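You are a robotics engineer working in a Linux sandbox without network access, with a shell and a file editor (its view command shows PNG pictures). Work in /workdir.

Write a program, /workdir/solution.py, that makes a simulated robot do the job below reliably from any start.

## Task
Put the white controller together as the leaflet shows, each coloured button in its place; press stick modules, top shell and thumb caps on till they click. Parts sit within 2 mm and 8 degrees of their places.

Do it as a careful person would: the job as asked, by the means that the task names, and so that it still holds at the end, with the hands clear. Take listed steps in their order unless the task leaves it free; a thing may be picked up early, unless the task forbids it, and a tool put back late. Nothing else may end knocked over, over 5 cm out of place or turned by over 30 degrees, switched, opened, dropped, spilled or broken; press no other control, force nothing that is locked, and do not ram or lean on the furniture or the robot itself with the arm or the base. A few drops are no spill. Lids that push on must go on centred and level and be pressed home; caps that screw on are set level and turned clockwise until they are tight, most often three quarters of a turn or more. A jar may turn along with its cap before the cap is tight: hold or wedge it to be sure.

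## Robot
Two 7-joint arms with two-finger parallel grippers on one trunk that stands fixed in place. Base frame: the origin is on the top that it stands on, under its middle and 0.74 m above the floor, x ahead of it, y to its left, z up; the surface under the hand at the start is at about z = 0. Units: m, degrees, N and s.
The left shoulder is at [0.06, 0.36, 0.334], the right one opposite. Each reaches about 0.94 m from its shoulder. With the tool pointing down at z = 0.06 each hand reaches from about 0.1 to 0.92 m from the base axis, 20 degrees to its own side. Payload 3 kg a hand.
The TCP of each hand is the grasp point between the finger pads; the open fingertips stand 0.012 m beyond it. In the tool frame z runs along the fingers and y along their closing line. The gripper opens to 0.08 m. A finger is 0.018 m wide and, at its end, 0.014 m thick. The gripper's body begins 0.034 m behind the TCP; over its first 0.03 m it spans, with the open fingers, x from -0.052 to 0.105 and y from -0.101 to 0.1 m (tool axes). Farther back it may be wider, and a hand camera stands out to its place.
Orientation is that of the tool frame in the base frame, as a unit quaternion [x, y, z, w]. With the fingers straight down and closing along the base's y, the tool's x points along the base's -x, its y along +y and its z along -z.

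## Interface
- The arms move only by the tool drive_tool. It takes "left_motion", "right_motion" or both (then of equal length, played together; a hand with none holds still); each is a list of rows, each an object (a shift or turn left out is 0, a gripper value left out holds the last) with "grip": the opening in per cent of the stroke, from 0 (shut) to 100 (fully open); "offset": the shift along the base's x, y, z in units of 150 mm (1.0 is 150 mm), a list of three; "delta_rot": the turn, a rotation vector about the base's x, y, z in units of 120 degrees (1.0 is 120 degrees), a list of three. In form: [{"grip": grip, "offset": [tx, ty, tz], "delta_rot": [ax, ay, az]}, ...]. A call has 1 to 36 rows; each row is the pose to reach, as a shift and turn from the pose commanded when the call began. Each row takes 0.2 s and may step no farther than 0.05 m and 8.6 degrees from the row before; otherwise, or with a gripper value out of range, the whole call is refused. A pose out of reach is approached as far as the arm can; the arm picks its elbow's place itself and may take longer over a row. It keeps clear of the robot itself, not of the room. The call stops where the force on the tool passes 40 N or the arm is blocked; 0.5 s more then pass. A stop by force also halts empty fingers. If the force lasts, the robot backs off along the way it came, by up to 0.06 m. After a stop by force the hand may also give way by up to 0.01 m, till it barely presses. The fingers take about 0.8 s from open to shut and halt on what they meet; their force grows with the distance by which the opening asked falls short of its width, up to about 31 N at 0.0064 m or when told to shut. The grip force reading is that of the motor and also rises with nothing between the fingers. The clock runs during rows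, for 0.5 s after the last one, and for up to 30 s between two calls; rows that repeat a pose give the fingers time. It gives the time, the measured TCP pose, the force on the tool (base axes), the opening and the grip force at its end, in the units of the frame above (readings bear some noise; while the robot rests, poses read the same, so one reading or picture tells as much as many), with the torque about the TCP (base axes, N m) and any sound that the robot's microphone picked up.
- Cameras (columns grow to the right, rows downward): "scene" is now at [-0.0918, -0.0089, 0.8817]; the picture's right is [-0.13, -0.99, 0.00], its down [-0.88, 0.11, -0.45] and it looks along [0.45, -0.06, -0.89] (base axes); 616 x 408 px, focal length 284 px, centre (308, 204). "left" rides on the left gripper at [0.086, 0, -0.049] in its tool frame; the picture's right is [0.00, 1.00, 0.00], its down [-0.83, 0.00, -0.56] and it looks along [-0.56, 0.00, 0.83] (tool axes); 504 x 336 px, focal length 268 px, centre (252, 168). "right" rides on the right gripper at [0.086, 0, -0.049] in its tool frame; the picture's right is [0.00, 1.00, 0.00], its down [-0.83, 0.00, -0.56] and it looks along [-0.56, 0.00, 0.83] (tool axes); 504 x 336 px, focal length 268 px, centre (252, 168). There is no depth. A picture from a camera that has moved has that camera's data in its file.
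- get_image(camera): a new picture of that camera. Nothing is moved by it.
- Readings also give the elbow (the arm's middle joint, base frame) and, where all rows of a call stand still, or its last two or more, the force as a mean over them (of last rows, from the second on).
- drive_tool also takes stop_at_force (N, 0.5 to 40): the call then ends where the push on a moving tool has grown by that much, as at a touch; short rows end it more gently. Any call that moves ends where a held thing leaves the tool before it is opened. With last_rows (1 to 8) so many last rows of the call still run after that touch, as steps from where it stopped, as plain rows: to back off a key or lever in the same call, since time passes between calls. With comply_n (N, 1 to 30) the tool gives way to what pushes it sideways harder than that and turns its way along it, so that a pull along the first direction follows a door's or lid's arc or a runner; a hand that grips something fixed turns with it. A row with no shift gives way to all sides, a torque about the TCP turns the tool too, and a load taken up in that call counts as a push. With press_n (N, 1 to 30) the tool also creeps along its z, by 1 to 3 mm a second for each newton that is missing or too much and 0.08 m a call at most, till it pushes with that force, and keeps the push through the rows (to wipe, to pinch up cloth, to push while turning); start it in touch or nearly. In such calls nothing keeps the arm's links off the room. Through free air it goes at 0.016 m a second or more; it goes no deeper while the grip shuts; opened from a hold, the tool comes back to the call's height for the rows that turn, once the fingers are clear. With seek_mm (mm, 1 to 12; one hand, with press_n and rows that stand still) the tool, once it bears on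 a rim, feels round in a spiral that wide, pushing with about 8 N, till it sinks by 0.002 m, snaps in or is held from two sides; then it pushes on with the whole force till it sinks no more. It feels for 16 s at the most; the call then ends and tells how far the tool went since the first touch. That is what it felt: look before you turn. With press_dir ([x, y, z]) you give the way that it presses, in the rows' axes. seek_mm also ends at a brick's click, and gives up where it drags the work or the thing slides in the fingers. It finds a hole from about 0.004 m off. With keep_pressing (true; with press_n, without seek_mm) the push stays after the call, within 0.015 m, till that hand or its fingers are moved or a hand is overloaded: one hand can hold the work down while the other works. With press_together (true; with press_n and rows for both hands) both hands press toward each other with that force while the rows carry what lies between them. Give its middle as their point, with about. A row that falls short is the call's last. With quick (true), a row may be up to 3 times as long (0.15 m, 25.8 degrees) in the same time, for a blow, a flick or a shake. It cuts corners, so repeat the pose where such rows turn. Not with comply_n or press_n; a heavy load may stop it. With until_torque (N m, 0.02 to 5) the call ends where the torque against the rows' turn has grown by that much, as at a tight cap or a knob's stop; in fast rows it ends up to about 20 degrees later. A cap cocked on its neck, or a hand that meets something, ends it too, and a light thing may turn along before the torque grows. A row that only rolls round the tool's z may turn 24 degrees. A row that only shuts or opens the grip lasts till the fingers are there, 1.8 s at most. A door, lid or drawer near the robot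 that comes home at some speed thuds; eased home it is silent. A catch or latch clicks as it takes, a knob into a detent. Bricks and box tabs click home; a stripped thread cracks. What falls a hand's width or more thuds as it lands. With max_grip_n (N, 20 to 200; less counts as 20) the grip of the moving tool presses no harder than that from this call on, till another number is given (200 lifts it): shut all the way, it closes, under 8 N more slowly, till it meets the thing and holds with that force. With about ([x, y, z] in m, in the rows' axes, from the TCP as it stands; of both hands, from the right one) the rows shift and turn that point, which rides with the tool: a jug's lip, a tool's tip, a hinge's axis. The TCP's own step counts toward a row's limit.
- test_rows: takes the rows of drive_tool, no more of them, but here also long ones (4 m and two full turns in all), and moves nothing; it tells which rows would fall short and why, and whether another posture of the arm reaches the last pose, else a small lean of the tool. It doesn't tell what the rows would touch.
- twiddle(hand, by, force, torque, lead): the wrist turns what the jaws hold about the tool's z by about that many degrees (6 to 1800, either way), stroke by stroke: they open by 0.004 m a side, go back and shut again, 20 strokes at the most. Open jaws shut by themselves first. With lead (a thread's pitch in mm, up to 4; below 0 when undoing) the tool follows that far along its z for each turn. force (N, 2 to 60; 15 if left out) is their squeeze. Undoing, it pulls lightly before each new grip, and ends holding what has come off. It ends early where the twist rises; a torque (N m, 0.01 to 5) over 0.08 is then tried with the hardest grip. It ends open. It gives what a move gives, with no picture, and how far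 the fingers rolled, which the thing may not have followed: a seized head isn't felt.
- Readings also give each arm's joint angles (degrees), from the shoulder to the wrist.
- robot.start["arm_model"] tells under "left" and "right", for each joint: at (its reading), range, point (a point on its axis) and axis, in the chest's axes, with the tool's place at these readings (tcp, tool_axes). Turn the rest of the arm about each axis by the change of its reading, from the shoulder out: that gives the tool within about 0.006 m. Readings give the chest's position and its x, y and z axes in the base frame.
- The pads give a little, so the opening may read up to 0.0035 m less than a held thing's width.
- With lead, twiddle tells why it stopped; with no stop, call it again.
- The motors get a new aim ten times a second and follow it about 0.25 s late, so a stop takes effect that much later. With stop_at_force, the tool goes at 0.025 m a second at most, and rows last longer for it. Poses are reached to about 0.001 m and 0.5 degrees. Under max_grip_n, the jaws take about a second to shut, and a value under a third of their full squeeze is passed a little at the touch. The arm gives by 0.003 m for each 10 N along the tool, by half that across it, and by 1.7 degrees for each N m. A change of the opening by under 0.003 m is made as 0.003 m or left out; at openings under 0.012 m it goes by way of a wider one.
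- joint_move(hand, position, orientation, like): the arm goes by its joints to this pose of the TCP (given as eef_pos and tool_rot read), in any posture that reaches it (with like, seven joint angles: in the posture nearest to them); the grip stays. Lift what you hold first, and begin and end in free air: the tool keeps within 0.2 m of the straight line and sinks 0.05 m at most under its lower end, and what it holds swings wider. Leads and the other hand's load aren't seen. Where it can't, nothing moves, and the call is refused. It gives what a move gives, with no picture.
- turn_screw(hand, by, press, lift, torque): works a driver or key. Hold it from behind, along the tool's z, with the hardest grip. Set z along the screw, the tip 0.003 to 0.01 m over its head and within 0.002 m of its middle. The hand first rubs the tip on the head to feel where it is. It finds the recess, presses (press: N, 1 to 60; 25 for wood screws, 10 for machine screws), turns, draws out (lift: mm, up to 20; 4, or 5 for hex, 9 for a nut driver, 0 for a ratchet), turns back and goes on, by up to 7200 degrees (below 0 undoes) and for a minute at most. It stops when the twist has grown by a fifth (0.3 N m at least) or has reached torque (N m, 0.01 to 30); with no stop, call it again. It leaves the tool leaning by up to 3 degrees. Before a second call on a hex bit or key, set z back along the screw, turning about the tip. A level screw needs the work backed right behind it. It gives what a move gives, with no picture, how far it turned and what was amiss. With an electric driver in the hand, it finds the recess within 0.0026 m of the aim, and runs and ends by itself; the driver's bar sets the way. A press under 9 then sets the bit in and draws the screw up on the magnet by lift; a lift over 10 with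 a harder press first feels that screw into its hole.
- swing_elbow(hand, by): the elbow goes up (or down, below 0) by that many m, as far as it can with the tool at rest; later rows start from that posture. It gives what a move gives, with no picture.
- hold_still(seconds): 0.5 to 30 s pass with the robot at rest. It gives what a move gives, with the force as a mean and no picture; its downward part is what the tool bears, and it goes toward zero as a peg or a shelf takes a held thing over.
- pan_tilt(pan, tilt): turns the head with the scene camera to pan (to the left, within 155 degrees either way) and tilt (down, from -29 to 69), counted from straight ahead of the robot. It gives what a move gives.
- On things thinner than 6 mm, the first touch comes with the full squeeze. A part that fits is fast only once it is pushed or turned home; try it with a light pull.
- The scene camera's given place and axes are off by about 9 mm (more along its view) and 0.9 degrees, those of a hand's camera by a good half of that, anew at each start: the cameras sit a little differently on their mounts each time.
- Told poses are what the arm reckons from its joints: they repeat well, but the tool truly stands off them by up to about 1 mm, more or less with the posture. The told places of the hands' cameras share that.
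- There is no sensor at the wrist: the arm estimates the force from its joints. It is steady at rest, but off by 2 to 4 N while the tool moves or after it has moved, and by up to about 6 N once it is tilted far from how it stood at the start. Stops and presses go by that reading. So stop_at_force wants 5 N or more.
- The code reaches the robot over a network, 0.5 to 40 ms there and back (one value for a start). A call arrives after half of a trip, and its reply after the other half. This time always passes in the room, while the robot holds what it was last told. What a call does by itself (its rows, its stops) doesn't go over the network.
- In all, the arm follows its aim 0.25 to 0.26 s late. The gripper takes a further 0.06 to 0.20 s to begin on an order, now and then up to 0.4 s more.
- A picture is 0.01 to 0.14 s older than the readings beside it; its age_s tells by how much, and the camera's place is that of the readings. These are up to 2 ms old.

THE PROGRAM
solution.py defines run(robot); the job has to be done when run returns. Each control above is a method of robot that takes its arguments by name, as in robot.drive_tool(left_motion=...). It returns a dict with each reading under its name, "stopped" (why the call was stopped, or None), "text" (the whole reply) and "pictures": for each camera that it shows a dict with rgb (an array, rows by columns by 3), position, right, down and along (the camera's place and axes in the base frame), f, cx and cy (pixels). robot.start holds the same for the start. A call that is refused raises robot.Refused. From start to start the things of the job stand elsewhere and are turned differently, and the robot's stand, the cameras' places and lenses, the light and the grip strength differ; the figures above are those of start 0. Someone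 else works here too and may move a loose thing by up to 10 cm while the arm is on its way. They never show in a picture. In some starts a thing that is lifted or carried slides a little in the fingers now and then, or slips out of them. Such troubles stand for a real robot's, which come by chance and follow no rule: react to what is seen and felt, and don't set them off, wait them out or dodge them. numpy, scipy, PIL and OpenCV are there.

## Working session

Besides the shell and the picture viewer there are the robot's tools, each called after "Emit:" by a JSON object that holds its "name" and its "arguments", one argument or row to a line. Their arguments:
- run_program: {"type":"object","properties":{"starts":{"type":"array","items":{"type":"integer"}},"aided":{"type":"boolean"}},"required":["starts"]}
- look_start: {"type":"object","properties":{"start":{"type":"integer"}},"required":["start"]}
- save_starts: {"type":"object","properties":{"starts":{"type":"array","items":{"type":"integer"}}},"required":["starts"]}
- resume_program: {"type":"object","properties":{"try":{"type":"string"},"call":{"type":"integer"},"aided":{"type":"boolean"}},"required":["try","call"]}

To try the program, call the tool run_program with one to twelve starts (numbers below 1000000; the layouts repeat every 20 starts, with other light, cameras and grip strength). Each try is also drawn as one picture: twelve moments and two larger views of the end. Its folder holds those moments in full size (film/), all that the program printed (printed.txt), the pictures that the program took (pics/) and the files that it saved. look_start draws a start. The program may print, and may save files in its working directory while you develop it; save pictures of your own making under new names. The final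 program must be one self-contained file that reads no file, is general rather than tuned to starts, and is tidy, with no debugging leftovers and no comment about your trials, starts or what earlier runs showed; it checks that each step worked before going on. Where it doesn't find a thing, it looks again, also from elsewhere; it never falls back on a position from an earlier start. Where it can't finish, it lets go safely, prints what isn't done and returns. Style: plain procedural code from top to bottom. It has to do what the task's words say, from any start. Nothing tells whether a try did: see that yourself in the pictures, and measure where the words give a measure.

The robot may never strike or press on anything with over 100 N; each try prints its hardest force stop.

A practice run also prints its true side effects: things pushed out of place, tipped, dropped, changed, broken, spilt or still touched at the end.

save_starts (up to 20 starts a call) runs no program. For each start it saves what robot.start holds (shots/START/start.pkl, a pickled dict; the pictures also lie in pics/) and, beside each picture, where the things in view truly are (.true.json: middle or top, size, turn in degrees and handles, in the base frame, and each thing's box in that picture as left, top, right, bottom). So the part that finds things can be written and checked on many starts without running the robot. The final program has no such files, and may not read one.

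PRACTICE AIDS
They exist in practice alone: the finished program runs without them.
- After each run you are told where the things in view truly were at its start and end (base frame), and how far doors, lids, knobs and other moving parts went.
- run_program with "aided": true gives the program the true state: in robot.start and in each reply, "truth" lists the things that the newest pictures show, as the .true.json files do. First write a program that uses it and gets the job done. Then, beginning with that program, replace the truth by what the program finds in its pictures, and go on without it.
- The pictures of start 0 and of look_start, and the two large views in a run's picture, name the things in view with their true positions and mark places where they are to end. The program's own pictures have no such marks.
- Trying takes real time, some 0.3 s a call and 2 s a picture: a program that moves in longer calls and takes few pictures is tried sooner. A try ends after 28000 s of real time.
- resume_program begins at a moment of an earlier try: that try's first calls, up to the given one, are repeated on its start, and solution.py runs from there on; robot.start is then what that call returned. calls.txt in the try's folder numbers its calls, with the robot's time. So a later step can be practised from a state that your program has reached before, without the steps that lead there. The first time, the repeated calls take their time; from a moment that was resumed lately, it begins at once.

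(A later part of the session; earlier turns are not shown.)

```bash
cd /workdir && sed -n 1,520p solution.py
```

```text
"""Assemble the controller as its leaflet shows.

The hand cameras find each part by fitting its shape to the edges in their pictures. One part after the other is taken,
stood upright if it lies, put in its seat and checked there. Lengths are in mm, angles in degrees, and poses are 4 x 4
matrices in the robot's base frame.
"""
from contextlib import suppress
from functools import partial
from itertools import accumulate, permutations, product, takewhile

import cv2
import numpy as np
from numpy.linalg import inv, norm, pinv
from scipy import ndimage
from scipy.optimize import least_squares
from scipy.spatial import cKDTree
from scipy.spatial.transform import Rotation


class Record:
    def __init__(self, **fields):
        self.__dict__.update(fields)


class Stuck(Exception):
    """The job cannot go on."""


VOXEL = 0.4
UPPER_ARM, FOREARM, WRIST = 326.6, 392.8, 207.0
SIDE = {'left': 1, 'right': -1}
DOWN = np.diag([-1.0, 1.0, -1.0, 1.0])
CAMERA = np.array([[0, -0.8271, -0.5621, 86], [1, 0, 0, 0], [0, -0.5621, 0.8271, -49], [0, 0, 0, 1]])
TRAY_SIZE, TRAY_MIDDLE = np.array([540.0, 260.0, 7.05]), np.array([0.0, 7.0, 0.0])
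TRAY_PEGS = ((-34.7, 34.6), (34.7, 34.6), (-76.2, 3), (76.2, 3), (0, -34.5))
LEAFLET_SIZE = (420.0, 302.0)
LEANS = (-32, 51)
BODY_RADIUS = 107.0
HIGH = 180.0
SLOWLY = (3, 3, 3, 2, 2, 2, 1.5, 1.5)
state = Record(mount=dict.fromkeys(SIDE, CAMERA), white=dict.fromkeys(SIDE, np.zeros(3)), leaflet=None, things=[],
               seats=[], failed=[], refuted=[], hand='right', load=None, inspected=None, misses=0,
               clicked=False, popped=False)


# ---------------------------------------------------------------- geometry

def frame(position=(0, 0, 0), rotvec=(0, 0, 0)):
    """A 4 x 4 pose from a shift (mm) and a rotation vector (degrees)."""
    pose = np.eye(4)
    pose[:3, :3] = cv2.Rodrigues(np.radians(np.asarray(rotvec, float)))[0]
    pose[:3, 3] = position
    return pose


def flat(x, y, z=0.0, yaw=0.0):
    return frame((x, y, z), (0, 0, yaw))


def apply(pose, points):
    return np.asarray(points, float) @ pose[:3, :3].T + pose[:3, 3]


def lowest(pose, points):
    return apply(pose, points)[:, 2].min()


def rotvec_of(pose):
    return Rotation.from_matrix(pose[:3, :3]).as_rotvec(degrees=True)


def yaw_of(pose):
    return np.degrees(np.arctan2(pose[1, 0] - pose[0, 1], pose[0, 0] + pose[1, 1]))


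def tilt_of(pose):
    return np.degrees(np.arccos(np.clip(pose[2, 2], -1, 1)))


def heading(vector):
    return np.degrees(np.arctan2(vector[1], vector[0]))


def wrap(angle, period=360.0):
    return (angle + period / 2) % period - period / 2


def unit(vectors):
    return vectors / np.maximum(norm(vectors, axis=-1, keepdims=True), 1e-9)


def nudged(pose, change, pivot=(0, 0, 0)):
    """The pose shifted by change[:3] and turned by change[3:6] about one of its own points, in the outer axes."""
    centre = apply(pose, pivot)
    return frame(centre + change[:3], change[3:6]) @ frame(-centre) @ pose


# ---------------------------------------------------------------- shapes of the parts

def rounded(corners):
    """The outline through corners (x, y, radius), listed anticlockwise."""
    corners = np.array(corners, float)
    points = []
    for before, (x, y, radius), after in zip(np.roll(corners, 1, 0), corners, np.roll(corners, -1, 0)):
        into, out = unit(np.array([x, y]) - before[:2]), unit(after[:2] - [x, y])
        bend = wrap(heading(out) - heading(into))
        inward = np.sign(bend) * np.array([-into[1], into[0]])
        centre = [x, y] - into * radius * np.tan(np.radians(abs(bend)) / 2) + inward * radius
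        for share in np.linspace(0, 1, int(abs(bend) / 10) + 2 if radius else 1):
            angle = np.radians(heading(-inward) + share * bend)
            points.append(centre + radius * np.array([np.cos(angle), np.sin(angle)]))
    points = np.array(points)
    return points[norm(points - np.roll(points, 1, 0), axis=1) > 0.02]


def circle(radius, x=0.0, y=0.0):
    angles = np.linspace(0, 2 * np.pi, 40, endpoint=False)
    return np.c_[x + radius * np.cos(angles), y + radius * np.sin(angles)]


def box(width, depth, x=0.0, y=0.0, yaw=0.0, radius=0.0):
    points = rounded([(i * width / 2, j * depth / 2, radius) for i, j in ((1, -1), (1, 1), (-1, 1), (-1, -1))])
    return points @ flat(0, 0, 0, yaw)[:2, :2].T + [x, y]


def cross(reach, half, x=0.0, y=0.0):
    arm = np.array([[reach, -half], [reach, half], [half, half]])
    return np.vstack([arm @ flat(0, 0, 0, yaw)[:2, :2].T for yaw in (0, 90, 180, 270)]) + [x, y]


def inset(outline, by):
    along = unit(unit(np.roll(outline, -1, 0) - outline) + unit(outline - np.roll(outline, 1, 0)))
    return outline + by * np.c_[-along[:, 1], along[:, 0]]


def ribs(x, y, span, length, low, high, yaw=0.0):
    """The four ribs of a square socket, their middles span apart."""
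    return [(box(1.5, length, *apply(flat(x, y, 0, yaw + side), (span / 2, 0, 0))[:2], yaw + side), low, high)
            for side in (0, 90, 180, 270)]


def edge_samples(solid, spacing):
    """Rows of point, tangent, the normals of the two faces that meet there, and whether they meet sharply."""
    outline, low, high, rise, bevel = (*solid, 0.0, 0.0)[:5]
    sides = unit(np.roll(outline, -1, 0) - outline) @ [[0, -1, 0], [1, 0, 0]]
    up = np.tile([0.0, 0.0, 1.0], (len(outline), 1))
    slopes = unit(sides * rise + up * bevel)
    rims = [(outline, low, sides, -up), (inset(outline, bevel), high, slopes if rise else sides, up)]
    rows = []
    for rim, z, first, second in rims + ([(outline, high - rise, sides, slopes)] if rise else []):
        loop = np.c_[np.vstack([rim, rim[:1]]), np.full(len(rim) + 1, z)]
        lengths = np.r_[0, np.cumsum(norm(np.diff(loop, axis=0), axis=1))]
        for s in np.arange(spacing / 2, lengths[-1], spacing):
            k = np.searchsorted(lengths, s) - 1
            tangent = unit(loop[k + 1] - loop[k])
            point = loop[k] + tangent * (s - lengths[k])
            rows.append(np.r_[point, tangent, first[k], second[k], first[k] @ second[k] < 0.8])
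    for corner, side, before in zip(outline, sides, np.roll(sides, 1, 0)):
        for z in np.arange(low + 0.9, high - rise - 0.5, spacing) if high - low > 2.5 else ():
            rows.append(np.r_[corner, z, 0, 0, 1, side, before, side @ before < 0.8])
    return np.array(rows)


def build(solids, spacing=1.0):
    """Edge samples, a voxel grid, points inside and sparse points on the outside of a part made of prisms: (outline,
    low, high), and for a bevelled top also the bevel's height and width. Clockwise outlines are holes."""
    rows = np.vstack([edge_samples(solid, spacing) for solid in solids])
    least, most = rows[:, :3].min(0), rows[:, :3].max(0)
    grid = np.zeros(((most - least + 2) / VOXEL).astype(int)[::-1], np.uint8)
    for solid in solids:
        outline, low, high, rise, bevel = (*solid, 0.0, 0.0)[:5]
        filled = cv2.contourArea(outline.astype(np.float32), True) > 0
        for z, layer in zip(least[2] - 1 + VOXEL * np.arange(len(grid)), grid):
            if low - VOXEL / 2 <= z <= high + VOXEL / 2:
                cut = inset(outline, np.interp(z, [high - rise, high], [0, bevel])) if rise else outline
                sixteenths = np.round((cut - least[:2] + 1) / VOXEL * 16).astype(np.int32)
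                cv2.fillPoly(layer, [sixteenths], int(filled), shift=4)
    grid = ndimage.binary_erosion(grid)
    cells = np.argwhere(grid)[:, ::-1]
    tops = np.argwhere(grid[:-1, ::10, ::10] & ~grid[1:, ::10, ::10])[:, ::-1] * [10, 10, 1] * VOXEL + least - 1
    corners = rows[np.unique(np.round(rows[:, :3] / 2), axis=0, return_index=True)[1], :3]
    inside = np.random.default_rng(0).choice(cells, 80) * VOXEL + least - 1
    return Record(points=rows[:, :3], tangents=rows[:, 3:6], first=rows[:, 6:9], second=rows[:, 9:12],
                  sharp=rows[:, 12] > 0, grid=grid, corner=least - 1, inside=inside, sparse=np.vstack([corners, tops]),
                  middle=(least + most) / 2, size=most - least, radius=norm((most - least)[:2]) / 2)


def make_shapes():
    half = [(35.6, -29, 8), (45.0, -77.3, 18.95), (82.3, -70.0, 18.95), (70, -6.5, 20), (70, 29, 17)]
    outline = rounded(half + [(-x, y, radius) for x, y, radius in half[::-1]])

    lower = [(outline, 0, 12.6), (inset(outline, 2.4)[::-1], 2.9, 12.6)]
    for x in (-58.5, 58.5):
        lower += [(circle(12.6, x, -48), 2.9, 8.5), (circle(10.5, x, -48)[::-1], 2.9, 8.5, 0.8, 0.7)]
    lower += [(circle(3.5, x, y), 2.9, 13.7) for x, y in ((-54, 9), (54, 9), (-31.8, -18), (31.8, -18))]
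    lower += [(circle(3.9, x, 20), 2.9, 13.7) for x in (-30, 24)]
    lower += [(circle(1.5, x, 20), 13.7, 19.5) for x in (-30, 24)]
    lower += [(box(32, 1.4, 0, y), 2.9, 6.2) for y in (-19.3, 13.3)]
    lower += [(box(1.4, 21, x, -3), 2.9, 6.2) for x in (-24.6, 24.6)]
    lower += [(box(14, 2, 0, -25.3), 9.3, 16.6)]
    lower += [(box(12, 2, x, 25.2), 9.3, 16.6) for x in (-44, 44)]
    lower += [(box(2, 12, x, 3), 9.3, 16.6) for x in (-66.1, 66.1)]

    top = [(outline, 0, 18.3), (cross(12.8, 4.7, -42, 4)[::-1], 15.7, 18.3)]
    top += [(circle(7.9, x, -13)[::-1], 15.7, 18.3) for x in (-15, 15)]
    top += [(circle(5.5, x, y)[::-1], 15.7, 18.3) for x, y in ((29.5, 4), (54.5, 4), (42, 16.5), (42, -8.5))]

    board = [(box(126.3, 46.3, 0, 0.22, radius=10), 1.3, 3.6)]
    board += [(circle(2.1, x, 20)[::-1], 1.3, 3.6) for x in (-30, 24)]
    board += ribs(-42, 4, 24.6, 15, 3.6, 6.1) + ribs(-15, -13, 18.3, 11, 3.6, 5.6)
    board += ribs(15, -13, 18.3, 11, 3.6, 5.6) + ribs(42, 4, 35.4, 14, 3.6, 6.1, 45)
    board += [(box(11, 11, -3, 11), 3.6, 4.2), (box(9, 6, -3, 20), 3.6, 4.6), (box(60, 20), 0, 1.3)]

    weight = np.vstack([(-1.6, -7.9), circle(8.05)[np.r_[-10:11]], (-1.6, 7.9)])
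    motor = [(circle(10), 0, 18, 0.7, 0.7), (circle(10.02), 10.5, 14.2), (weight, 19, 23.8)]
    module = [(box(16, 16), 0, 11.5), (box(9, 16.1), 3, 10), (box(16.1, 9), 3, 10), (box(12, 12), 11.5, 12),
              (circle(3.4), 12, 15.5), (circle(2.0), 15.5, 22)]
    pad = [(box(32.7, 32.7, yaw=45, radius=7.4), 0, 2)]
    for x, y in ((12.5, 0), (0, 12.5), (-12.5, 0), (0, -12.5)):
        pad += [(circle(7.2, x, y), 2, 6.3), (circle(5.0, x, y)[::-1], 2, 6.3, 0.8, 0.7)]

    return {'lower shell': build(lower, 2.0),
            'top shell': build(top, 2.0),
            'board': build(board, 1.5),
            'battery': build([(box(46, 30, radius=0.5), 0, 8)]),
            'motor': build(motor),
            'motor mark': build([(weight, 23.4, 23.8)], 0.5),
            'module': build(module, 0.7),
            'direction pad': build([(box(22.2, 22.2, radius=1.5), 0, 2.5), (cross(12, 4), 2.5, 18.5)]),
            'button pad': build(pad),
            'button': build([(circle(4.5), 0, 17, 2.0, 1.0)], 0.7),
            'cap': build([(circle(6), 0, 10), (circle(9.5), 10, 14.4, 1.5, 1.4)], 0.7)}


def make_kinds():
    """The kinds of part. colours: see colours_of; period: the turn that leaves the part alike; tilts: those at which
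    it can rest; grips: direction, width and place along the fingers' face, and spare ones that serve only for moving
    it; patch: half width, foot and top of the face that the fingers press on; tips and offsets: where the fingertips
    may be when it is put in; entry: the height from which it engages; seeks: whether it may be rubbed on its seat's
    rim to find the way in; mark: the piece of a round part that shows its turn."""
    def kind(name, colours, period, tilts=(0,), grips=(), patch=None, tips=(), offsets=(0,), entry=0.0, clicks=False,
             spare=()):
        return Record(name=name, shape=shapes['button' if name.endswith(' button') else name], period=period,
                      colours=np.reshape(colours, (-1, 3)), tilts=tilts, grips=grips, patch=patch, tips=tips,
                      offsets=offsets, entry=entry, clicks=clicks, spare=spare, mark=shapes.get(name + ' mark'),
                      seeks=name not in ('top shell', 'cap') and not name.endswith(' button'))

    def square(width, depth=None):
        return [(turn, depth if depth and turn % 180 else width, 0) for turn in range(0, 360, 90)]

    def all_round(width):
        return [(turn, width, 0) for turn in range(0, 360, 15)]

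    shapes = make_shapes()
    hues = {'teal': (-0.65, -0.72, 0), 'yellow': (-0.45, 0.25, -1.24), 'purple': (-0.55, 0.31, 0.63),
            'orange': (-0.6, 0.61, -0.7)}
    kinds = [
        kind('lower shell', (-0.9, 0, 0), 360),
        kind('top shell', (0.3, 0.04, -0.07), 360, (0,), square(58)[1::2], (6, 0, 18), (6,), (0, 14, -14), 8, True),
        kind('board', (-0.6, -0.6, -0.34), 360, (0,), square(46.3)[1::2], (6, 1.3, 3.6), (0.9,),
             (20, -20, 26, -26), 6.5),
        kind('battery', (-0.3, -0.4, 0.42), 180, (0,), square(46, 30), (15, 0, 8), (4,), (0, 4, -4), 3.5),
        kind('motor', [(-0.25, 0.2, -0.45), (-0.2, 0.15, -0.25), (-0.1, 0.15, -0.1)], 360, (0, 90, 180),
             all_round(20), (0, 0, 18), (11,), (0, 3, -3), 6),
        kind('module', [(-0.05, 0.01, -0.08), (-0.1, -0.12, -0.15)], 90, (0, 90), square(16), (8, 0, 11.5),
             (3.5, 6), (0, 3, -3), 3, True),
        kind('direction pad', (-0.8, 0.02, 0), 90, (0, 90, 180), square(24), (4, 2.5, 18.5), (6, 10), (0, 3, -3), 3),
        kind('button pad', (0.15, 0.02, -0.07), 90, (0, 180), square(39.4), (0, 0, 6.3), (1.8, 3), (0, 3, -3), 3,
             spare=[(turn, 32.1, place) for turn in range(45, 360, 90) for place in (-8.84, 8.84)]),
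        kind('cap', (-1.25, 0.03, -0.02), 15, (0, 71, 180), all_round(19), (0, 9, 13), (6, 8.5), (0, 2, -2), 7, True)]
    kinds += [kind(hue + ' button', colour, 15, (0, 90, 180), all_round(9), (0, 0, 15), (7, 10),
                   (0, 3.5, -3.5), 5) for hue, colour in hues.items()]
    return {kind.name: kind for kind in kinds}


# ---------------------------------------------------------------- fitting shapes to pictures

def project(view, points):
    """Pixels of points given in the camera's frame."""
    return points[..., :2] / np.maximum(points[..., 2:], 1.0) * view.focal + view.centre


def camera_of(view):
    return view.told @ state.mount[view.camera]


def lookup(image, pixels, border=cv2.BORDER_REPLICATE):
    pixels = np.asarray(pixels, np.float32)
    if pixels.ndim == 2:
        return lookup(image, pixels[:, None], border)[:, 0]
    return cv2.remap(image, pixels, None, cv2.INTER_LINEAR, borderMode=border)


def hidden(shape, points, eye, reach=24.0):
    """Which of the points the shape hides from the eye; all in the shape's frame."""
    steps = np.r_[np.arange(0.8, 5, 0.6), np.arange(5, 24, 1.0), np.arange(24, reach, 1.8)]
    rays = points[:, None] + unit(eye - points)[:, None] * steps[:, None]
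    cells = np.clip(np.round((rays - shape.corner) / VOXEL).astype(int), 0, np.array(shape.grid.shape[::-1]) - 1)
    return shape.grid[cells[..., 2], cells[..., 1], cells[..., 0]].any(1)


def visible_edges(shape, to_camera, view, others=(), count=2000):
    """Indices, pixels and picture normals of the edge samples in sight; the other things may hide some."""
    eye = inv(to_camera)[:3, 3]
    rays = eye - shape.points
    first, second = (shape.first * rays).sum(1) > 0, (shape.second * rays).sum(1) > 0
    index = np.flatnonzero((first != second) | (shape.sharp & first))
    index = index[::len(index) // (2 * count) + 1]
    index = index[~hidden(shape, shape.points[index], eye)]
    for other in others:
        to_other = inv(view.told @ other.held if other is state.load else other.pose) @ camera_of(view)
        points = apply(to_other @ to_camera, shape.points[index])
        index = index[~hidden(other.kind.shape, points, to_other[:3, 3], 130.0)]
    if not len(index):
        return index, np.zeros((0, 2)), np.zeros((0, 2))
    points = apply(to_camera, shape.points[index])
    pixels = project(view, points)
    along = project(view, points + 0.5 * shape.tangents[index] @ to_camera[:3, :3].T) - pixels
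    keep = (lookup(view.free, pixels, cv2.BORDER_CONSTANT) > 0.99) & (points[:, 2] > 20)
    keep &= norm(along, axis=1) > 0.15 * view.focal / points[:, 2]
    return index[keep], pixels[keep], unit(along[keep])[:, ::-1] * [1, -1]


def find_edges(view, pixels, normals, reach):
    """For each pixel, how far along its normal the likeliest edge lies, and how clear it is (0 to 1)."""
    steps = np.arange(-reach - 1, reach + 1.01, 0.5)
    spots = pixels[:, None] + normals[:, None] * steps[:, None]
    along = normals[:, None, ::-1] * [1, -1]
    profile = sum(lookup(view.tones, spots + aside * along) for aside in (-1, 0, 1)) / 3
    slope = norm(profile[:, 2:] - profile[:, :-2], axis=2)
    before, here, after = slope[:, :-2], slope[:, 1:-1], slope[:, 2:]
    steps = steps[2:-2]
    clear = here ** 2 / (here ** 2 + view.noise ** 2) * ((here >= before) & (here > after))
    best = np.argmax(clear * np.sqrt(here) * np.exp(-(steps / reach) ** 2 * 1.5), 1)
    pick = np.arange(len(pixels)), best
    fraction = (before[pick] - after[pick]) / np.minimum(before[pick] - 2 * here[pick] + after[pick], -1e-6) / 4
    return steps[best] + np.clip(fraction, -0.25, 0.25), clear[pick]


def robust_step(slopes, offsets, clears, scales, values, spread):
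    """The change of the parameters that best takes up the offsets, paying less and less heed to those far off."""
    step = np.zeros(len(spread))
    for scale in scales:
        weights = clears / (1 + ((offsets - slopes @ step) / scale) ** 2) ** 2
        normal = slopes.T @ (slopes * weights[:, None]) + np.diag(spread ** -2)
        step = np.linalg.solve(normal, slopes.T @ (weights * offsets) - values / spread ** 2)
    return step


def fit_edges(shape, views, placed, spread, reaches=(5, 3, 2, 2, 1.5), others=(), start=None):
    """The parameters that lay the shape's edges on those in the views, and the share of edges matched; for that, each
    view may shift a little. placed(parameters, view) is the shape's pose in that camera; spread is how far each
    parameter is likely to go."""
    spread = np.asarray(spread, float)
    values = np.zeros(len(spread)) if start is None else np.array(start, float)
    free, sights = np.flatnonzero(spread > 0), []
    for reach in reaches:
        sights = []
        for view in views:
            index, pixels, normals = visible_edges(shape, placed(values, view), view, others)
            if len(index) >= 5:
                moved = [project(view, apply(placed(values + 0.01 * np.eye(len(spread))[k], view), shape.points[index]))
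                         for k in free]
                slopes = np.stack([((other - pixels) * normals).sum(1) / 0.01 for other in moved], 1)
                sights.append((slopes, *find_edges(view, pixels, normals, reach), normals))
        if not sights:
            return values, 0.0
        slopes, offsets, clears, _ = map(np.concatenate, zip(*sights))
        step = robust_step(slopes, offsets, clears, reach * np.array([1, 0.6, 0.4, 0.3]), values[free], spread[free])
        values[free] += step
    shares = []
    for slopes, offsets, clears, normals in sights:
        left = offsets - slopes @ step
        left -= normals @ robust_step(normals, left, clears, (1.5, 0.9, 0.6), np.zeros(2), np.full(2, 0.7))
        shares.append(clears ** 3 * np.exp(-(left / 0.9) ** 2))
    return values, float(np.concatenate(shares).mean())


def fit_pose(shape, views, pose, spread, reaches=(5, 3, 2, 2, 1.5), others=()):
    """The pose refined within the spread (three shifts, three turns, base axes), and the share of edges matched.
    The other things may hide parts of it."""
    def placed(values, view):
        return inv(camera_of(view)) @ nudged(pose, values, shape.middle)

    values, match = fit_edges(shape, views, placed, spread, reaches, others)
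    return nudged(pose, values, shape.middle), match


def edge_field(view, blur):
    """The picture's edges as doubled-angle unit vectors, blurred by so many pixels."""
    if blur not in view.fields:
        gy, gx = np.gradient(view.tones, axis=(0, 1))
        power = (gx ** 2 + gy ** 2).sum(2)
        around = cv2.GaussianBlur(power, (0, 0), 2.0)
        weight = view.free / (0.5 * power + 0.5 * around + view.noise ** 2)
        field = np.dstack([(gx ** 2 - gy ** 2).sum(2) * weight, (2 * gx * gy).sum(2) * weight])
        view.fields[blur] = cv2.GaussianBlur(field, (0, 0), blur)
    return view.fields[blur]


def scan(shape, views, poses, radius, step=1.0, count=120, others=()):
    """Slide each pose over the table within the radius; gives (score, pose) of each one's best place, best first."""
    line = np.arange(-int(radius / step), int(radius / step) + 1) * step
    shifts = np.array([(x, y) for x in line for y in line if np.hypot(x, y) <= radius], np.float32)
    found = []
    for pose in poses:
        scores = np.zeros(len(shifts))
        for view in views:
            to_camera = inv(camera_of(view))
            index, pixels, normals = visible_edges(shape, to_camera @ pose, view, others, count)
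            if len(index) < 5:
                continue
            points = apply(to_camera @ pose, shape.points[index]).astype(np.float32)
            moved = project(view, points + (shifts @ to_camera[:3, :2].T.astype(np.float32))[:, None])
            blur = max(0.5, round(step * view.focal / points[:, 2].mean()) * 0.5)
            doubled = np.c_[normals[:, 0] ** 2 - normals[:, 1] ** 2, 2 * normals[:, 0] * normals[:, 1]]
            seen = lookup(edge_field(view, blur), moved, cv2.BORDER_CONSTANT)
            scores += seen.reshape(len(shifts), -1) @ doubled.ravel().astype(np.float32) / len(index) / len(views)
        found.append((scores.max(), flat(*shifts[scores.argmax()]) @ pose))
    return sorted(found, key=lambda item: -item[0])


def fit_mount(hand, shape, views, pose):
    """Find how the hand's camera sits from views of one part; gives the part's pose and the share of edges matched."""
    def placed(values, view):
        return inv(view.told @ CAMERA @ frame(values[6:9], values[9:])) @ nudged(pose, values, shape.middle)

    def misses(values):
        offsets = [project(view, apply(placed(values, view), marks)) - seen for view, seen in zip(views, targets)]
        return np.r_[np.ravel(offsets), values / spread]

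    marks, values = shape.points[::60], np.zeros(12)
    spread = np.array([8, 8, 6, 0.2, 0.2, 3, 4, 4, 6, 0.7, 0.7, 0.7])
    state.mount[hand] = CAMERA
    for radius, heights in ((18, (-9, -6, -3, 0, 3, 6, 9)), (4, (-2, 0, 2))):
        guess, targets = nudged(pose, values, shape.middle), []
        for view in views:
            tries = [nudged(guess, [0, 0, z, 0, 0, yaw], shape.middle) for z in heights for yaw in (-1.5, 0, 1.5)]
            rough = scan(shape, [view], tries, radius)[0][1]
            single = fit_pose(shape, [view], rough, [2, 2, 2, 0.2, 0.2, 1], (3, 2, 1.5))[0]
            targets.append(project(view, apply(inv(camera_of(view)) @ single, marks)))
        start = least_squares(misses, values, loss='cauchy').x
        values, match = fit_edges(shape, views, placed, spread, (3, 2, 2, 1.5), start=start)
        state.mount[hand] = CAMERA @ frame(values[6:9], values[9:])
    return nudged(pose, values, shape.middle), match


# ---------------------------------------------------------------- moving the arms

def tool_at(position, yaw, lean=0.0):
    """A tool pose with the fingers down. At yaw 0 the camera is on the robot's side; lean raises the camera."""
    return frame(position, (0, 0, yaw)) @ frame(rotvec=(0, lean, 0)) @ DOWN


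def tool_pose(hand):
    pose = frame(1000 * np.array(state.reading[hand + '_eef_pos']))
    pose[:3, :3] = Rotation.from_quat(state.reading[hand + '_tool_rot']).as_matrix()
    return pose


def shoulder(hand):
    return np.array([60.0, 360.0 * SIDE[hand], 334.0])


def easy_yaw(hand, position):
    """The yaw at which the wrist is in the middle of its range."""
    return heading(position - shoulder(hand)) - 45 * SIDE[hand]


def joints_for(hand, tool):
    """The places of the wrist and the elbow and the seven joint angles at this pose, with the elbow straight up."""
    rolls = np.radians(np.arange(-209, 120, 3.0))[:, None]
    axis, side = tool[:3, 2], SIDE[hand]
    outward = -np.cos(rolls) * tool[:3, 0] - side * np.sin(rolls) * tool[:3, 1]
    wrist = tool[:3, 3] - WRIST * axis - 88 * outward
    span = wrist - shoulder(hand)
    length, radial = norm(span, axis=1), unit(span * [1, 1, 0])
    at_wrist = np.arccos(np.clip((FOREARM ** 2 + length ** 2 - UPPER_ARM ** 2) / (2 * FOREARM * length), -1, 1))
    slope = (np.arccos(span[:, 2] / length) + at_wrist + np.radians(12.1))[:, None]
    forearm = np.sin(slope) * radial + np.cos(slope) * [0, 0, 1]
    hinge, across = np.cross(outward, axis), np.cross([0, 0, 1], radial)
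    twist = np.degrees(np.arctan2((np.cross(across, hinge) * forearm).sum(1), (hinge * across).sum(1)))
    k = np.argmin(600 * abs((hinge * forearm).sum(1)) + abs(twist))
    at_elbow = np.arccos(np.clip((FOREARM ** 2 + UPPER_ARM ** 2 - length[k] ** 2) / (2 * FOREARM * UPPER_ARM), -1, 1))
    bend = 206.8 - np.degrees(at_elbow)
    lift = np.degrees(slope[k, 0]) - bend
    fold = np.degrees(np.arctan2(forearm[k] @ outward[k], forearm[k] @ axis))
    elbow = shoulder(hand) + radial[k] * UPPER_ARM * np.sin(np.radians(lift + 14.6))
    angles = [-side * heading(span[k]), lift, 0, bend, -side * twist[k], fold, np.degrees(rolls[k, 0])]
    return wrist[k], elbow, np.array(angles)


def arm_at(hand, angles):
    """The tool's pose, and the joints' axes and a point on each, at these joint angles."""
    model, pose, axes, points = state.arms[hand], frame((0, 0, shoulder(hand)[2])), [], []
    for turn, axis, point in zip(angles - model['at'], np.array(model['axis']), 1000 * np.array(model['point'])):
        axes.append(pose[:3, :3] @ axis)
        points.append(apply(pose, point))
        pose = pose @ frame(point, axis * turn) @ frame(-point)
    tool = frame(1000 * np.array(model['tcp']))
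    tool[:3, :3] = np.transpose(model['tool_axes'])
    return pose @ tool, np.array(axes), np.array(points)


def follow(hand, angles, pose):
    """The joint angles with which the arm gets from these to a pose near by: it changes them as little as it can."""
    for _ in range(2):
        tool, axes, points = arm_at(hand, angles)
        slopes = np.c_[np.cross(axes, tool[:3, 3] - points) / 1000, axes].T
        angles = angles + pinv(slopes) @ np.r_[np.degrees(pose - tool)[:3, 3] / 1000, rotvec_of(pose @ inv(tool))]
    return angles


def joint_angles(hand):
    return np.array(state.reading[hand + '_joint angles'])


def postures_along(hand, angles, poses):
    return list(accumulate(poses, partial(follow, hand), initial=angles))[1:]
```

```bash
cd /workdir && sed -n 520,1000p solution.py
```

```text
def leeway(hand, angles):
    """How far the arm is from the ends of its joints (in degrees) and from the head's mast, the table's ends and the
    wall on the right (in steps of 3 mm)."""
    low, high = np.transpose(state.arms[hand]['range'])
    tool, _, (*_, elbow, wrist, _, _) = arm_at(hand, angles)
    lengths = [norm(wrist[:2]) - 100, norm(apply(tool, (0, 0, -WRIST))[:2]) - 80, elbow[1] - shoulder('right')[1] + 45,
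               490 - abs(apply(inv(state.base), wrist)[0])]
    return min(*(angles - low), *(high - angles), angles[3] - 25, min(lengths) / 3)


def tool_numbers(hand, pose):
    """Position, lean (as a rotation vector, after the yaw) and yaw, the yaw counted the way the wrist can turn."""
    axis = np.cross([0, 0, -1.0], pose[:3, 2])
    lean = unit(axis) * np.degrees(np.arctan2(norm(axis), -pose[2, 2]))
    middle = easy_yaw(hand, pose[:3, 3])
    yaw = middle + wrap(yaw_of(frame(rotvec=-lean) @ pose @ DOWN) - middle)
    return np.r_[pose[:3, 3], apply(flat(0, 0, 0, -yaw), lean), yaw]


def way_between(hand, start, goal, step=45.0):
    first = tool_numbers(hand, start)
    change = tool_numbers(hand, goal) - first
    rows = int(np.ceil(max(norm(change[:3]) / step, norm(change[3:]) / 7.5, 0.1)))
    stations = first + np.outer(np.arange(1, rows + 1) / rows, change)
    return [flat(*numbers[:3], numbers[6]) @ frame(rotvec=numbers[3:6]) @ DOWN for numbers in stations]


def rows_for(hand, poses, grip=None):
    aim = state.aim[hand]
    rows = [{'offset': list((pose[:3, 3] - aim[:3, 3]) / 150), 'delta_rot': list(rotvec_of(pose @ inv(aim)) / 120)}
            for pose in poses]
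    return [dict(row, grip=float(np.clip(grip / 0.8, 0, 100))) for row in rows] if grip is not None else rows


def got_there(hand, goal, reading):
    """Take in the reading after a move. True if the tool is at the goal."""
    state.reading = reading
    state.clicked |= 'snap' in (reading.get('heard') or '')
    state.popped |= 'pop' in (reading.get('heard') or '')
    miss = inv(goal) @ tool_pose(hand)
    there = not reading.get('stopped') and norm(miss[:3, 3]) < 5 and norm(rotvec_of(miss)) < 3
    state.aim[hand] = goal if there else tool_pose(hand)
    return there


def drive(hand, poses, grip=None, **options):
    """Play the poses, with the jaws going to grip (mm), but stop short of the arm's limits, where it would swing its
    elbow out. True if the tool got to the last one."""
    for start in range(0, len(poses), 22):
        part = poses[start:start + 22]
        postures = postures_along(hand, joint_angles(hand), [state.aim[hand]] + part)
        now, *ahead = (leeway(hand, angles) for angles in postures)
        count = len(list(takewhile(lambda spare: spare > min(1.5, now - 0.3), ahead)))
        if count:
            reading = state.robot.drive_tool(**{hand + '_motion': rows_for(hand, part[:count], grip)}, **options)
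        if not count or not got_there(hand, part[count - 1], reading) or count < len(part):
            return False
    return True


def swing(hand, goal):
    """Go to the goal by the joints, which also sets the elbow straight up. True if the tool got there."""
    angles, turn = joints_for(hand, goal)[2], Rotation.from_matrix(goal[:3, :3]).as_quat()
    if leeway(hand, angles) > 0:
        with suppress(state.robot.Refused):
            reading = state.robot.joint_move(hand=hand, position=list(goal[:3, 3] / 1000), orientation=list(turn),
                                             like=list(angles))
            return got_there(hand, goal, reading)
    return False


def move(hand, *goals, grip=None, step=45.0, rest=0, **options):
    poses = [state.aim[hand]]
    for goal in goals:
        poses += way_between(hand, poses[-1], goal, step)
    return drive(hand, poses[1:] + poses[-1:] * rest, grip, **options)


def shift(hand, x=0.0, y=0.0, z=0.0, **options):
    return move(hand, frame((x, y, z)) @ state.aim[hand], **options)


def opening(hand):
    return 1000 * state.reading[hand + '_finger_gap']


def hand_blocks(gap):
    """The hand as blocks (least corner, most corner) in the tool's frame; the first six are the fingers."""
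    half = gap / 2
    finger = [((-9, half, -7), (9, half + 14, 12)), ((-10, half + 4, -18), (10, half + 21, -7)),
              ((-10.5, half + 4, -45), (10.5, half + 27, -18))]
    body = [((-22, -101, -110), (22, 101, -34)), ((-52, -18, -80), (-22, 18, -44)), ((-55, -55, -260), (55, 55, -110)),
            ((22, -16, -85), (78, 16, -36)), ((78, -22, -95), (105, 22, -55))]
    return np.array(finger + [((x0, -y1, z0), (x1, -y0, z1)) for (x0, y0, z0), (x1, y1, z1) in finger] + body)


def corners_of(blocks):
    return blocks[..., list(product((0, 1), repeat=3)), [0, 1, 2]].reshape(-1, 3)


def make_view(picture, camera):
    """A picture made ready for fitting. A hand camera's place is reckoned from the tool's reading."""
    told = frame(1000 * np.array(picture['position']))
    told[:3, :3] = Rotation.from_matrix(np.array([picture['right'], picture['down'], picture['along']]).T).as_matrix()
    tones = cv2.GaussianBlur(np.sqrt(picture['rgb'].astype(np.float32) + 4), (0, 0), 0.7)
    grain = np.median(norm(tones[1:-1, 2:] - tones[1:-1, :-2], axis=2)) / 2
    view = Record(camera=camera, told=told, focal=picture['f'], rgb=picture['rgb'], tones=tones, fields={},
                  centre=np.array([picture['cx'], picture['cy']]) - 0.5, noise=2.5 * grain + 0.03)
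    covered = np.pad(np.zeros(np.subtract(tones.shape[:2], 2), np.uint8), 1, constant_values=1)
    if camera in SIDE:
        view.told = told @ inv(CAMERA)
        view.told[:3, 3] = tool_pose(camera)[:3, 3]
        for block in hand_blocks(opening(camera))[:6]:
            pixels = project(view, apply(inv(state.mount[camera]), corners_of(block)))
            cv2.fillConvexPoly(covered, cv2.convexHull(pixels.round().astype(np.int32)), 1)
    view.free = 1.0 - cv2.dilate(covered, np.ones((5, 5), np.uint8)).astype(np.float32)
    return view


def photo(camera):
    return make_view(state.robot.get_image(camera=camera)['pictures'][camera], camera)


def viewing_pose(target, yaw, lean, distance):
    """The tool pose, 50 mm high at least, whose camera has the target in the middle of its picture."""
    pose = tool_at((0, 0, 0), yaw, lean)
    sight, lens = (pose @ CAMERA)[:3, 2:].T
    position = np.asarray(target, float) - lens - sight * distance
    return frame(position + sight * max(50 - position[2], 0) / sight[2]) @ pose


# ---------------------------------------------------------------- finding things

def floor_at(points):
    """The height of the tray or the table under each point."""
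    local = apply(inv(state.base), points) - TRAY_MIDDLE
    return state.base[2, 3] - TRAY_SIZE[2] * (np.abs(local[..., :2]) > TRAY_SIZE[:2] / 2).any(-1)


def pixels_of(view, points):
    return project(view, apply(inv(camera_of(view)), points))


def colour_field(view, blur=0.7):
    """The picture as log lightness, log red to green and log blue to green."""
    if ('colour', blur) not in view.fields:
        logs = np.log(cv2.GaussianBlur(view.rgb.astype(np.float32), (0, 0), blur) + 6)
        view.fields['colour', blur] = logs @ np.float32([[1 / 3, 1, 0], [1 / 3, -1, -1], [1 / 3, 0, 1]])
    return view.fields['colour', blur]


def colours_of(view, points, blur=0.7):
    """The colours at the points, against the tray's; and which of them are in sight."""
    pixels = pixels_of(view, points)
    seen = lookup(view.free, pixels, cv2.BORDER_CONSTANT) > 0.99
    return lookup(colour_field(view, blur), pixels) - state.white[view.camera], seen


def balance_white(views):
    points = apply(state.base, [(u, v, 0) for u in range(-250, 251, 10) for v in range(-110, 121, 10)])
    samples = [colours[seen] for colours, seen in (colours_of(view, points) for view in views)]
    state.white[views[0].camera] = state.white[views[0].camera] + np.median(np.vstack(samples), 0)


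def likeness(kind, colours, shaded=False):
    """How like the kind's the colours are, from 0 to 1; in the shade of the hand they are less sure."""
    shade, doubt = ((-0.3, 0, 0), (1.1, 0.09, 0.09)) if shaded else ((0, 0, 0), (0.4, 0.06, 0.06))
    misses = [norm((colours - colour - shade) / (doubt + norm(colour[1:]) * np.array([0, 0.17, 0.17])), axis=-1)
              for colour in kind.colours]
    return 1 / (1 + 0.25 * np.min(misses, 0) ** 2) ** 2


def colour_match(kind, views, pose):
    """How like the kind's the colours at that pose are; less for a part that no view shows whole."""
    colours, seen = map(np.array, zip(*(colours_of(view, apply(pose, kind.shape.inside)) for view in views)))
    shaded = min(view.told[2, 3] for view in views) < 110
    return likeness(kind, colours[seen].mean(0), shaded) * min(1, seen.any(0).mean() / 0.7) ** 2 if seen.any() else 0.0


def trust_in(kind, views, pose, match):
    """The score of a pose at which that share of edges is matched: the colours must be the kind's, and those of a
    marked part must grow warmer toward its mark."""
    score = match * colour_match(kind, views, pose) ** 0.5
    if kind.mark is not None:
        sights = [colours_of(view, apply(pose, kind.shape.inside)) for view in views]
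        heights = kind.shape.inside[:, 2] - kind.shape.inside[:, 2].mean()
        warming = np.mean([colours @ (0, 1, -1) * heights * seen for colours, seen in sights])
        score *= np.interp(warming, (-0.2, 0.1), (0.6, 1))
    return score


def behind_leaflet(view, points):
    """Which of the points show against the leaflet or are hidden by it."""
    if state.leaflet is None:
        return np.zeros(points.shape[:-1], bool)
    eye, local = apply(inv(state.leaflet), camera_of(view)[:3, 3]), apply(inv(state.leaflet), points)
    share = eye[2] / np.maximum(eye[2] - local[..., 2], 1e-6)
    crossing = eye + (local - eye) * share[..., None]
    return (abs(crossing[..., 0]) < LEAFLET_SIZE[0] / 2) & (crossing[..., 1] > 8) & (crossing[..., 1] < LEAFLET_SIZE[1])


def table_cells():
    """Points a little above the floor, 2 mm apart, in rows along the tray."""
    u, v = np.meshgrid(np.arange(-480, 560, 2.0), np.arange(-260, 320, 2.0))
    points = apply(state.base, np.dstack([u, v, 0 * u]))
    points[..., 2] = floor_at(points) + 9
    return points


def contrast_map(views, window, kind=None):
    """How much each cell stands out from the floor around it (in the kind's colour, if one is given)."""
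    points = table_cells()
    total, weight = 0, 1e-3
    for view in views:
        colours, seen = colours_of(view, points, 1.0)
        seen &= ~behind_leaflet(view, points)
        coded = np.full(colours.shape, 128, np.uint8)
        for cells in (seen & (points[..., 2] == level) for level in np.unique(points[seen, 2])):
            coded[cells] = np.clip((colours[cells] - np.median(colours[cells], 0)) * 80 + 128.5, 0, 255)
        contrast = norm((coded - cv2.medianBlur(coded, window // 4 * 2 + 1).astype(float)) / 80 * [1, 3, 3], axis=2)
        share = seen * unit(camera_of(view)[:3, 3] - points)[..., 2] ** 4
        total = total + share * contrast ** 2 / (contrast ** 2 + 0.25 ** 2) * (likeness(kind, colours) if kind else 1)
        weight = weight + share
    lines = [cv2.morphologyEx(total / weight, cv2.MORPH_OPEN, np.ones(size))
             for size in ((1, window // 2), (window // 2, 1))]
    return total / weight - np.maximum(*lines)


def likely_spots(kind, views, contrast, known):
    """The places where a blob of this kind's size and colour stands out, best first, away from the known things."""
    points, contrast = table_cells(), contrast.copy()
    for thing in known:
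        cells = np.zeros(contrast.shape, np.uint8)
        for cell in (points_of(thing) - points[0, 0]) @ state.base[:3, :2] / 2:
            cv2.circle(cells, cell.round().astype(int).tolist(), 5 if thing.kind.name == 'lower shell' else 2, 1, -1)
        contrast[ndimage.binary_fill_holes(cells)] = 0
    for hand in SIDE:
        contrast[norm((points - shoulder(hand))[..., :2], axis=2) < BODY_RADIUS - 10] = 0
    if state.leaflet is not None:
        across, _, out = np.moveaxis(apply(inv(state.leaflet), points), -1, 0)
        contrast[(abs(across) < LEAFLET_SIZE[0] / 2 + 5) & (out < 0)] = 0
    scale = 1 + np.sqrt(kind.shape.size[0] * kind.shape.size[1]) / 6
    blobs = cv2.GaussianBlur(contrast, (0, 0), scale) - cv2.GaussianBlur(contrast, (0, 0), 2 * scale)
    peaks = (blobs == ndimage.maximum_filter(blobs, int(2 * scale))) & (blobs > 0.025)
    ranks = blobs[peaks] * [colour_match(kind, views, frame(spot - kind.shape.middle)) for spot in points[peaks]]
    return [points[peaks][k] for k in np.argsort(ranks)[::-1] if ranks[k] > 0.004]


def resting_poses(kind, spot):
    """The ways in which such a part can rest at the spot: on the tray, on the table or across the tray's edge."""
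    shape, step = kind.shape, min(20, 340 / kind.shape.size.max())
    around = spot + np.c_[circle(shape.radius + 6), np.zeros(40)]
    floors = floor_at(around)
    turns = [(flat(0, 0, 0, yaw) @ frame(rotvec=(0, tilt, 0)) @ flat(0, 0, 0, roll), floor)
             for tilt in kind.tilts for yaw in np.arange(0, 360 if tilt % 180 else kind.period, step)
             for roll in range(0, kind.period if tilt % 180 else 1, 90) for floor in np.unique(floors)]
    if np.ptp(floors) and kind.name not in ('lower shell', 'top shell'):
        uphill = unit((around - spot).T @ (floors - floors.mean()))
        level = [turn for turn, floor in turns if floor == floors.min() and tilt_of(turn) < 1]
        for turn, angle in product(level, np.array([200, 400, 600, 800]) / shape.size[:2].min()):
            side = max(np.r_[turn[:3, :2].T, -turn[:3, :2].T], key=uphill.dot)
            turns += [(frame(rotvec=np.cross(rising, [0, 0, angle])) @ turn, floors.min())
                      for rising in (uphill, side) if angle < 40]
    return [flat(*(spot - apply(turn, shape.middle))[:2], floor - lowest(turn, shape.sparse)) @ turn
            for turn, floor in turns]


def loose(kind, pose, score):
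    """A part as it is found; the score tells how surely, from 0 to 1."""
    return Record(kind=kind, pose=pose, score=score, seated=False, checked=False)


def match_at(kind, views, spot, radius, step=1.5, hints=()):
    """The best fit of such a part at rest near the spot."""
    views = [view for view in views if colours_of(view, spot[None])[1][0]]
    found, tried = [loose(kind, flat(*spot), 0.0)], []
    for _, pose in scan(kind.shape, views, [*hints, *resting_poses(kind, spot)], radius, step) if views else ():
        level = tilt_of(pose) < 1
        alike = [other for other in tried if pose[:3, 2] @ other[:3, 2] > 0.95 and abs(pose[2, 3] - other[2, 3]) < 4
                 and level == (tilt_of(other) < 1)]
        if not alike and (level or len(tried) < 5):
            tried.append(pose)
            tilt = 0.3 if tilt_of(pose) % 180 < 1 else 4
            pose, match = fit_pose(kind.shape, views, pose, [3, 3, 0.3 + tilt / 4, tilt, tilt, 5], (3, 2, 1.5))
            floor = floor_at(apply(pose, kind.shape.middle))
            if tilt_of(pose) < 5 and abs(pose[2, 3] - floor) < 2:
                pose = flat(*pose[:2, 3], floor, yaw_of(pose))
            points = apply(pose, kind.shape.sparse)
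            likely = np.mean(points[:, 2] > floor_at(points) - 1.5) * (0.85 if tilt_of(pose) > 135 else 1)
            likely *= 0.92 if any(pose[:3, 2] @ hint[:3, 2] < -0.5 for hint in hints) else 1
            found.append(loose(kind, pose, likely * trust_in(kind, views, pose, match)))
    return max(found, key=lambda thing: thing.score)


def under(thing, points):
    """Which of the points lie in or under the thing."""
    local = inv(thing.pose)
    return hidden(thing.kind.shape, apply(local, points), 1e6 * local[:3, 2], 70.0)


def could_rest(shape, pose):
    """How well a part could rest at this pose, from 0 to 1: it neither sinks into the assembly nor floats above it."""
    def buried(points):
        return np.any([points[:, 2] < floor_at(points), *(under(thing, points) for thing in others)], 0)

    others = [thing for thing in state.things if thing.seated or thing.kind.shape is not shape]
    touches = buried(apply(pose, shape.sparse) - (0, 0, 4)).any()
    clear = 1 - buried(apply(pose, shape.inside)).mean()
    return clear ** 2 * (1 if touches else 0.5) * (0.85 if tilt_of(pose) > 135 else 1)


def match_anyhow(kind, views, spot, radius, hints=()):
    """The best fit of such a part with its middle near the spot, at any height and leaning any way."""
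    shape, step = kind.shape, 1 + kind.shape.radius / 35
    turns = resting_poses(kind, spot)
    if shape.radius < 40:
        rolls = range(0, kind.period, max(45, kind.period // 4))
        turns += [flat(0, 0, 0, yaw) @ frame(rotvec=(0, tilt, 0)) @ flat(0, 0, 0, roll)
                  for yaw, tilt, roll in product(range(0, 360, 30), (45, 135), rolls)]
    tries = [frame(spot + (0, 0, z) - apply(turn, shape.middle)) @ turn for turn in turns for z in (-4, 0, 4)]
    scanned = [pose for _, pose in scan(shape, views, tries, radius, step)[:40]]
    best = [pose for k, pose in enumerate(scanned)
            if not any(much_alike(shape, pose, other) for other in scanned[:k])][:8]
    for lean in (20, 10, 5):
        leans = [[nudged(pose, [0, 0, z, *turn, 0], shape.middle) for turn in [(0, 0), *circle(lean)[::5]]
                  for z in (-lean / 4, 0, lean / 4)] for pose in best]
        scanned = sorted((scan(shape, views, tries, 3 * step, step)[0] for tries in leans), key=lambda item: -item[0])
        best = [pose for _, pose in scanned[:-1] or scanned]
    fits = [fit_pose(shape, views, pose, [2, 2, 2, 6, 6, 6], SLOWLY[2:]) for pose in [*hints, *best]]
    found = [loose(kind, pose, trust_in(kind, views, pose, match) * could_rest(shape, pose)) for pose, match in fits]
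    for thing, twin in product(found, seated_things()):
        if twin.kind.shape is shape and norm(middle_of(thing) - middle_of(twin)) < 0.6 * shape.size[0] + 2:
            thing.score = 0.0
    return max(found, key=lambda thing: thing.score)


def much_alike(shape, first, second):
    return norm(apply(first - second, shape.middle)) < 0.4 * shape.radius + 2 and first[:3, 2] @ second[:3, 2] > 0.9


def with_true_turn(kind, views, pose):
    """The pose, turned so that the kind's mark fits, if it has one."""
    if kind.mark is None:
        return pose
    fits = [fit_pose(kind.mark, views, pose @ flat(0, 0, 0, yaw), [1, 1, 1.2, 0, 0, 8], SLOWLY) for yaw in (-8, 0, 8)]
    return pose @ flat(0, 0, 0, yaw_of(inv(pose) @ max(fits, key=lambda fit: fit[1])[0]))


def outline_misses(kind, view, poses):
    """For each pose, how far the part's outline differs in form from its patch of colour in the view (pixels)."""
    ways = circle(1.0)
    rims = [pixels_of(view, apply(pose, kind.shape.points)) for pose in poses]
    (left, top), (right, bottom) = rims[0].min(0) - 5, rims[0].max(0) + 5
    pixels = np.moveaxis(np.mgrid[left:right:0.25, top:bottom:0.25], 0, -1)
    hue = lookup(colour_field(view), pixels)[..., 1:] @ kind.colours[0, 1:]
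    around = np.median(np.r_[hue[0], hue[-1], hue[:, 0], hue[:, -1]])
    patches = ndimage.label(hue >= 0.8 * around + 0.2 * np.percentile(hue, 85))[0]
    reach = (pixels[patches == np.bincount(patches[patches > 0]).argmax()] @ ways.T).max(0)
    smooth = np.c_[ways, ways ** 2, ways.prod(1)]
    return norm([reach - (rim @ ways.T).max(0) for rim in rims] @ (np.eye(len(ways)) - smooth @ pinv(smooth)), axis=1)


def right_way_round(kind, views, pose):
    """A button's pose or the same end for end, whichever fits better; its ends differ only by a bevel."""
    poses = [pose, pose @ frame((0, 0, kind.shape.size[2]), (180, 0, 0))]
    matches = np.array([fit_pose(kind.shape, views, pose, [1, 1, 1, 2, 2, 2], SLOWLY[4:])[1] for pose in poses])
    misses = sum(outline_misses(kind, view, poses) for view in views)
    odds = matches ** (1 if 45 < tilt_of(pose) < 135 else 2.5) / misses
    return poses[np.argmax(odds * [0.8 if tilt_of(pose) > 135 else 1 for pose in poses])]


def find_stray(kind, views):
    """The likeliest part of this kind lying on or beside the assembly."""
    cells = apply(state.things[0].pose, np.moveaxis(np.mgrid[-110:111:2, -104:57:2, 3:46:2], 0, -1))
    sights = [colours_of(view, cells.reshape(len(cells), -1, 3), 1.5) for view in views]
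    alike = np.prod([np.where(seen, likeness(kind, colours, True), 0.3) for colours, seen in sights], 0)
    alike = alike.reshape(cells.shape[:3])
    for thing in seated_things():
        if thing.kind is kind:
            alike[norm(cells - middle_of(thing), axis=3) < kind.shape.size.max() / 2] = 0
    scale = np.minimum(kind.shape.size[0] / 7, (6, 6, 2))
    blobs = ndimage.gaussian_filter(alike, scale) - ndimage.gaussian_filter(alike, 2 * scale) / 2
    peaks = blobs == ndimage.maximum_filter(blobs, 4 * scale + 1)
    spots = cells[peaks][np.argsort(-blobs[peaks])[:9 if kind.shape.radius < 40 else 2]]
    best = loose(kind, flat(*spots[0]), 0.0)
    for spot in takewhile(lambda _: best.score * doubt_of(best) < 0.5, spots):
        found = match_anyhow(kind, views, spot, 5 + 0.6 * kind.shape.radius)
        best = max(best, found, key=lambda thing: thing.score * doubt_of(thing))
    return match_anyhow(kind, views, middle_of(best), 0.7 * kind.shape.radius, [best.pose])


def is_stray(thing):
    """True for a loose part that lies in the lower shell, on it or against it."""
    shell = state.things[0]
    return hidden(shell.kind.shape, apply(inv(shell.pose), points_of(thing)), np.array([0, 0, -1e6]), 70.0).any()


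def seated_things():
    return [thing for thing in state.things if thing.seated]


def points_of(thing):
    return apply(thing.pose, thing.kind.shape.sparse)


def middle_of(thing):
    return apply(thing.pose, thing.kind.shape.middle)


def find_leaflet(views):
    """The leaflet's pose: x along its foot, y up the sheet, z out of its face."""
    width, height = LEAFLET_SIZE
    panels = [(x, y, 100.8, 88) for x in (-151.2, -50.4, 50.4, 151.2) for y in (141, 228.5)]
    panels += [(x, 52, 201.6, 90) for x in (-100.8, 100.8)]
    frames = [(box(w, h, x, y), 0, 0.1) for x, y, w, h in panels]
    sheet = build([(box(width, height, 0, height / 2), -1, 0)] + frames, 6.0)
    guess = state.base @ flat(0, 180, -TRAY_SIZE[2])
    tries = [guess @ flat(0, 0, 0, yaw) @ frame(rotvec=(62, 0, 0)) for yaw in range(-12, 13, 3)]
    return fit_pose(sheet, views, scan(sheet, views, tries, 120, 4, 300)[0][1], [5, 5, 0.3, 0.1, 0.3, 1])


def overlap(first, second):
    reach = sum(np.sort(thing.kind.shape.size)[1] for thing in (first, second)) / 2
    return norm((middle_of(first) - middle_of(second))[:2]) < 0.65 * reach


def doubt_of(thing):
    """A factor on the score of a find at a place where there has proved to be no such part."""
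    return 0.4 if any(other.kind is thing.kind and overlap(thing, other) for other in state.refuted) else 1.0


def best_apart(candidates, kinds, known):
    """The best candidates, no more of a kind than are wanted, that overlap neither each other nor known things."""
    found = []
    for thing in sorted(candidates, key=lambda thing: -thing.score * thing.kind.shape.radius ** 0.2):
        wanted = sum(other.kind is thing.kind for other in found) < kinds.count(thing.kind)
        if wanted and not any(overlap(thing, other) for other in known + found):
            found.append(thing)
    return found


def find_parts(views, kinds, known):
    """The parts of these kinds (one entry for each part wanted) that the views show beside the known things."""
    candidates, contrast = [], contrast_map(views, 70)
    for kind in sorted({kind.name: kind for kind in kinds}.values(), key=lambda kind: -kind.shape.radius):
        large, sure = kind.shape.radius > 40, [thing for thing in candidates if thing.score > 0.5]
        spots = likely_spots(kind, views, contrast_map(views, 400, kind) if large else contrast, known + sure)
        for spot in spots[:2 if large else 24]:
            thing = match_at(kind, views, spot, *((40, 3) if large else (min(5 + 0.9 * kind.shape.radius, 20), 1.5)))
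            thing.score *= doubt_of(thing)
            candidates.append(thing)
            if thing.score > 0.5 and not any(overlap(thing, other) for other in sure):
                sure.append(thing)
            if sum(other.kind is kind for other in sure) >= kinds.count(kind):
                break
    return best_apart([thing for thing in candidates if thing.score > 0.18], kinds, known)


def read_buttons(views):
    """The kinds of button that the leaflet's view from above shows left, top, right and bottom, or None."""
    kinds = [kind for name, kind in state.kinds.items() if name.endswith(' button')]
    hues = unit(np.array([kind.colours[0, 1:] for kind in kinds]))
    dots = np.array([(-8.6, 0, 0), (0, 8.6, 0), (8.6, 0, 0), (0, -8.6, 0)]) + (129.5, 64.5, 0)
    shifts = np.array([(x, y, 0) for x in range(-12, 13) for y in range(-12, 13)])
    readings = []
    for view in views:
        colours, seen = colours_of(view, apply(state.leaflet, shifts[:, None] + dots))
        for order in permutations(range(4)):
            alike = np.exp(8 * ((unit(colours[..., 1:]) * hues[list(order)]).sum(2) - 1))
            strength = norm(colours[..., 1:], axis=2) * alike * seen
            readings.append(((strength.min(1) + strength.mean(1) / 2).max(), order))
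    (best, order), *others = sorted(readings, reverse=True)
    clear = best > 0.3 and all(score < 0.85 * best for score, other in others if other != order)
    return [kinds[k] for k in order] if clear else None


# ---------------------------------------------------------------- room for the hand

def obstacles(*ignored):
```

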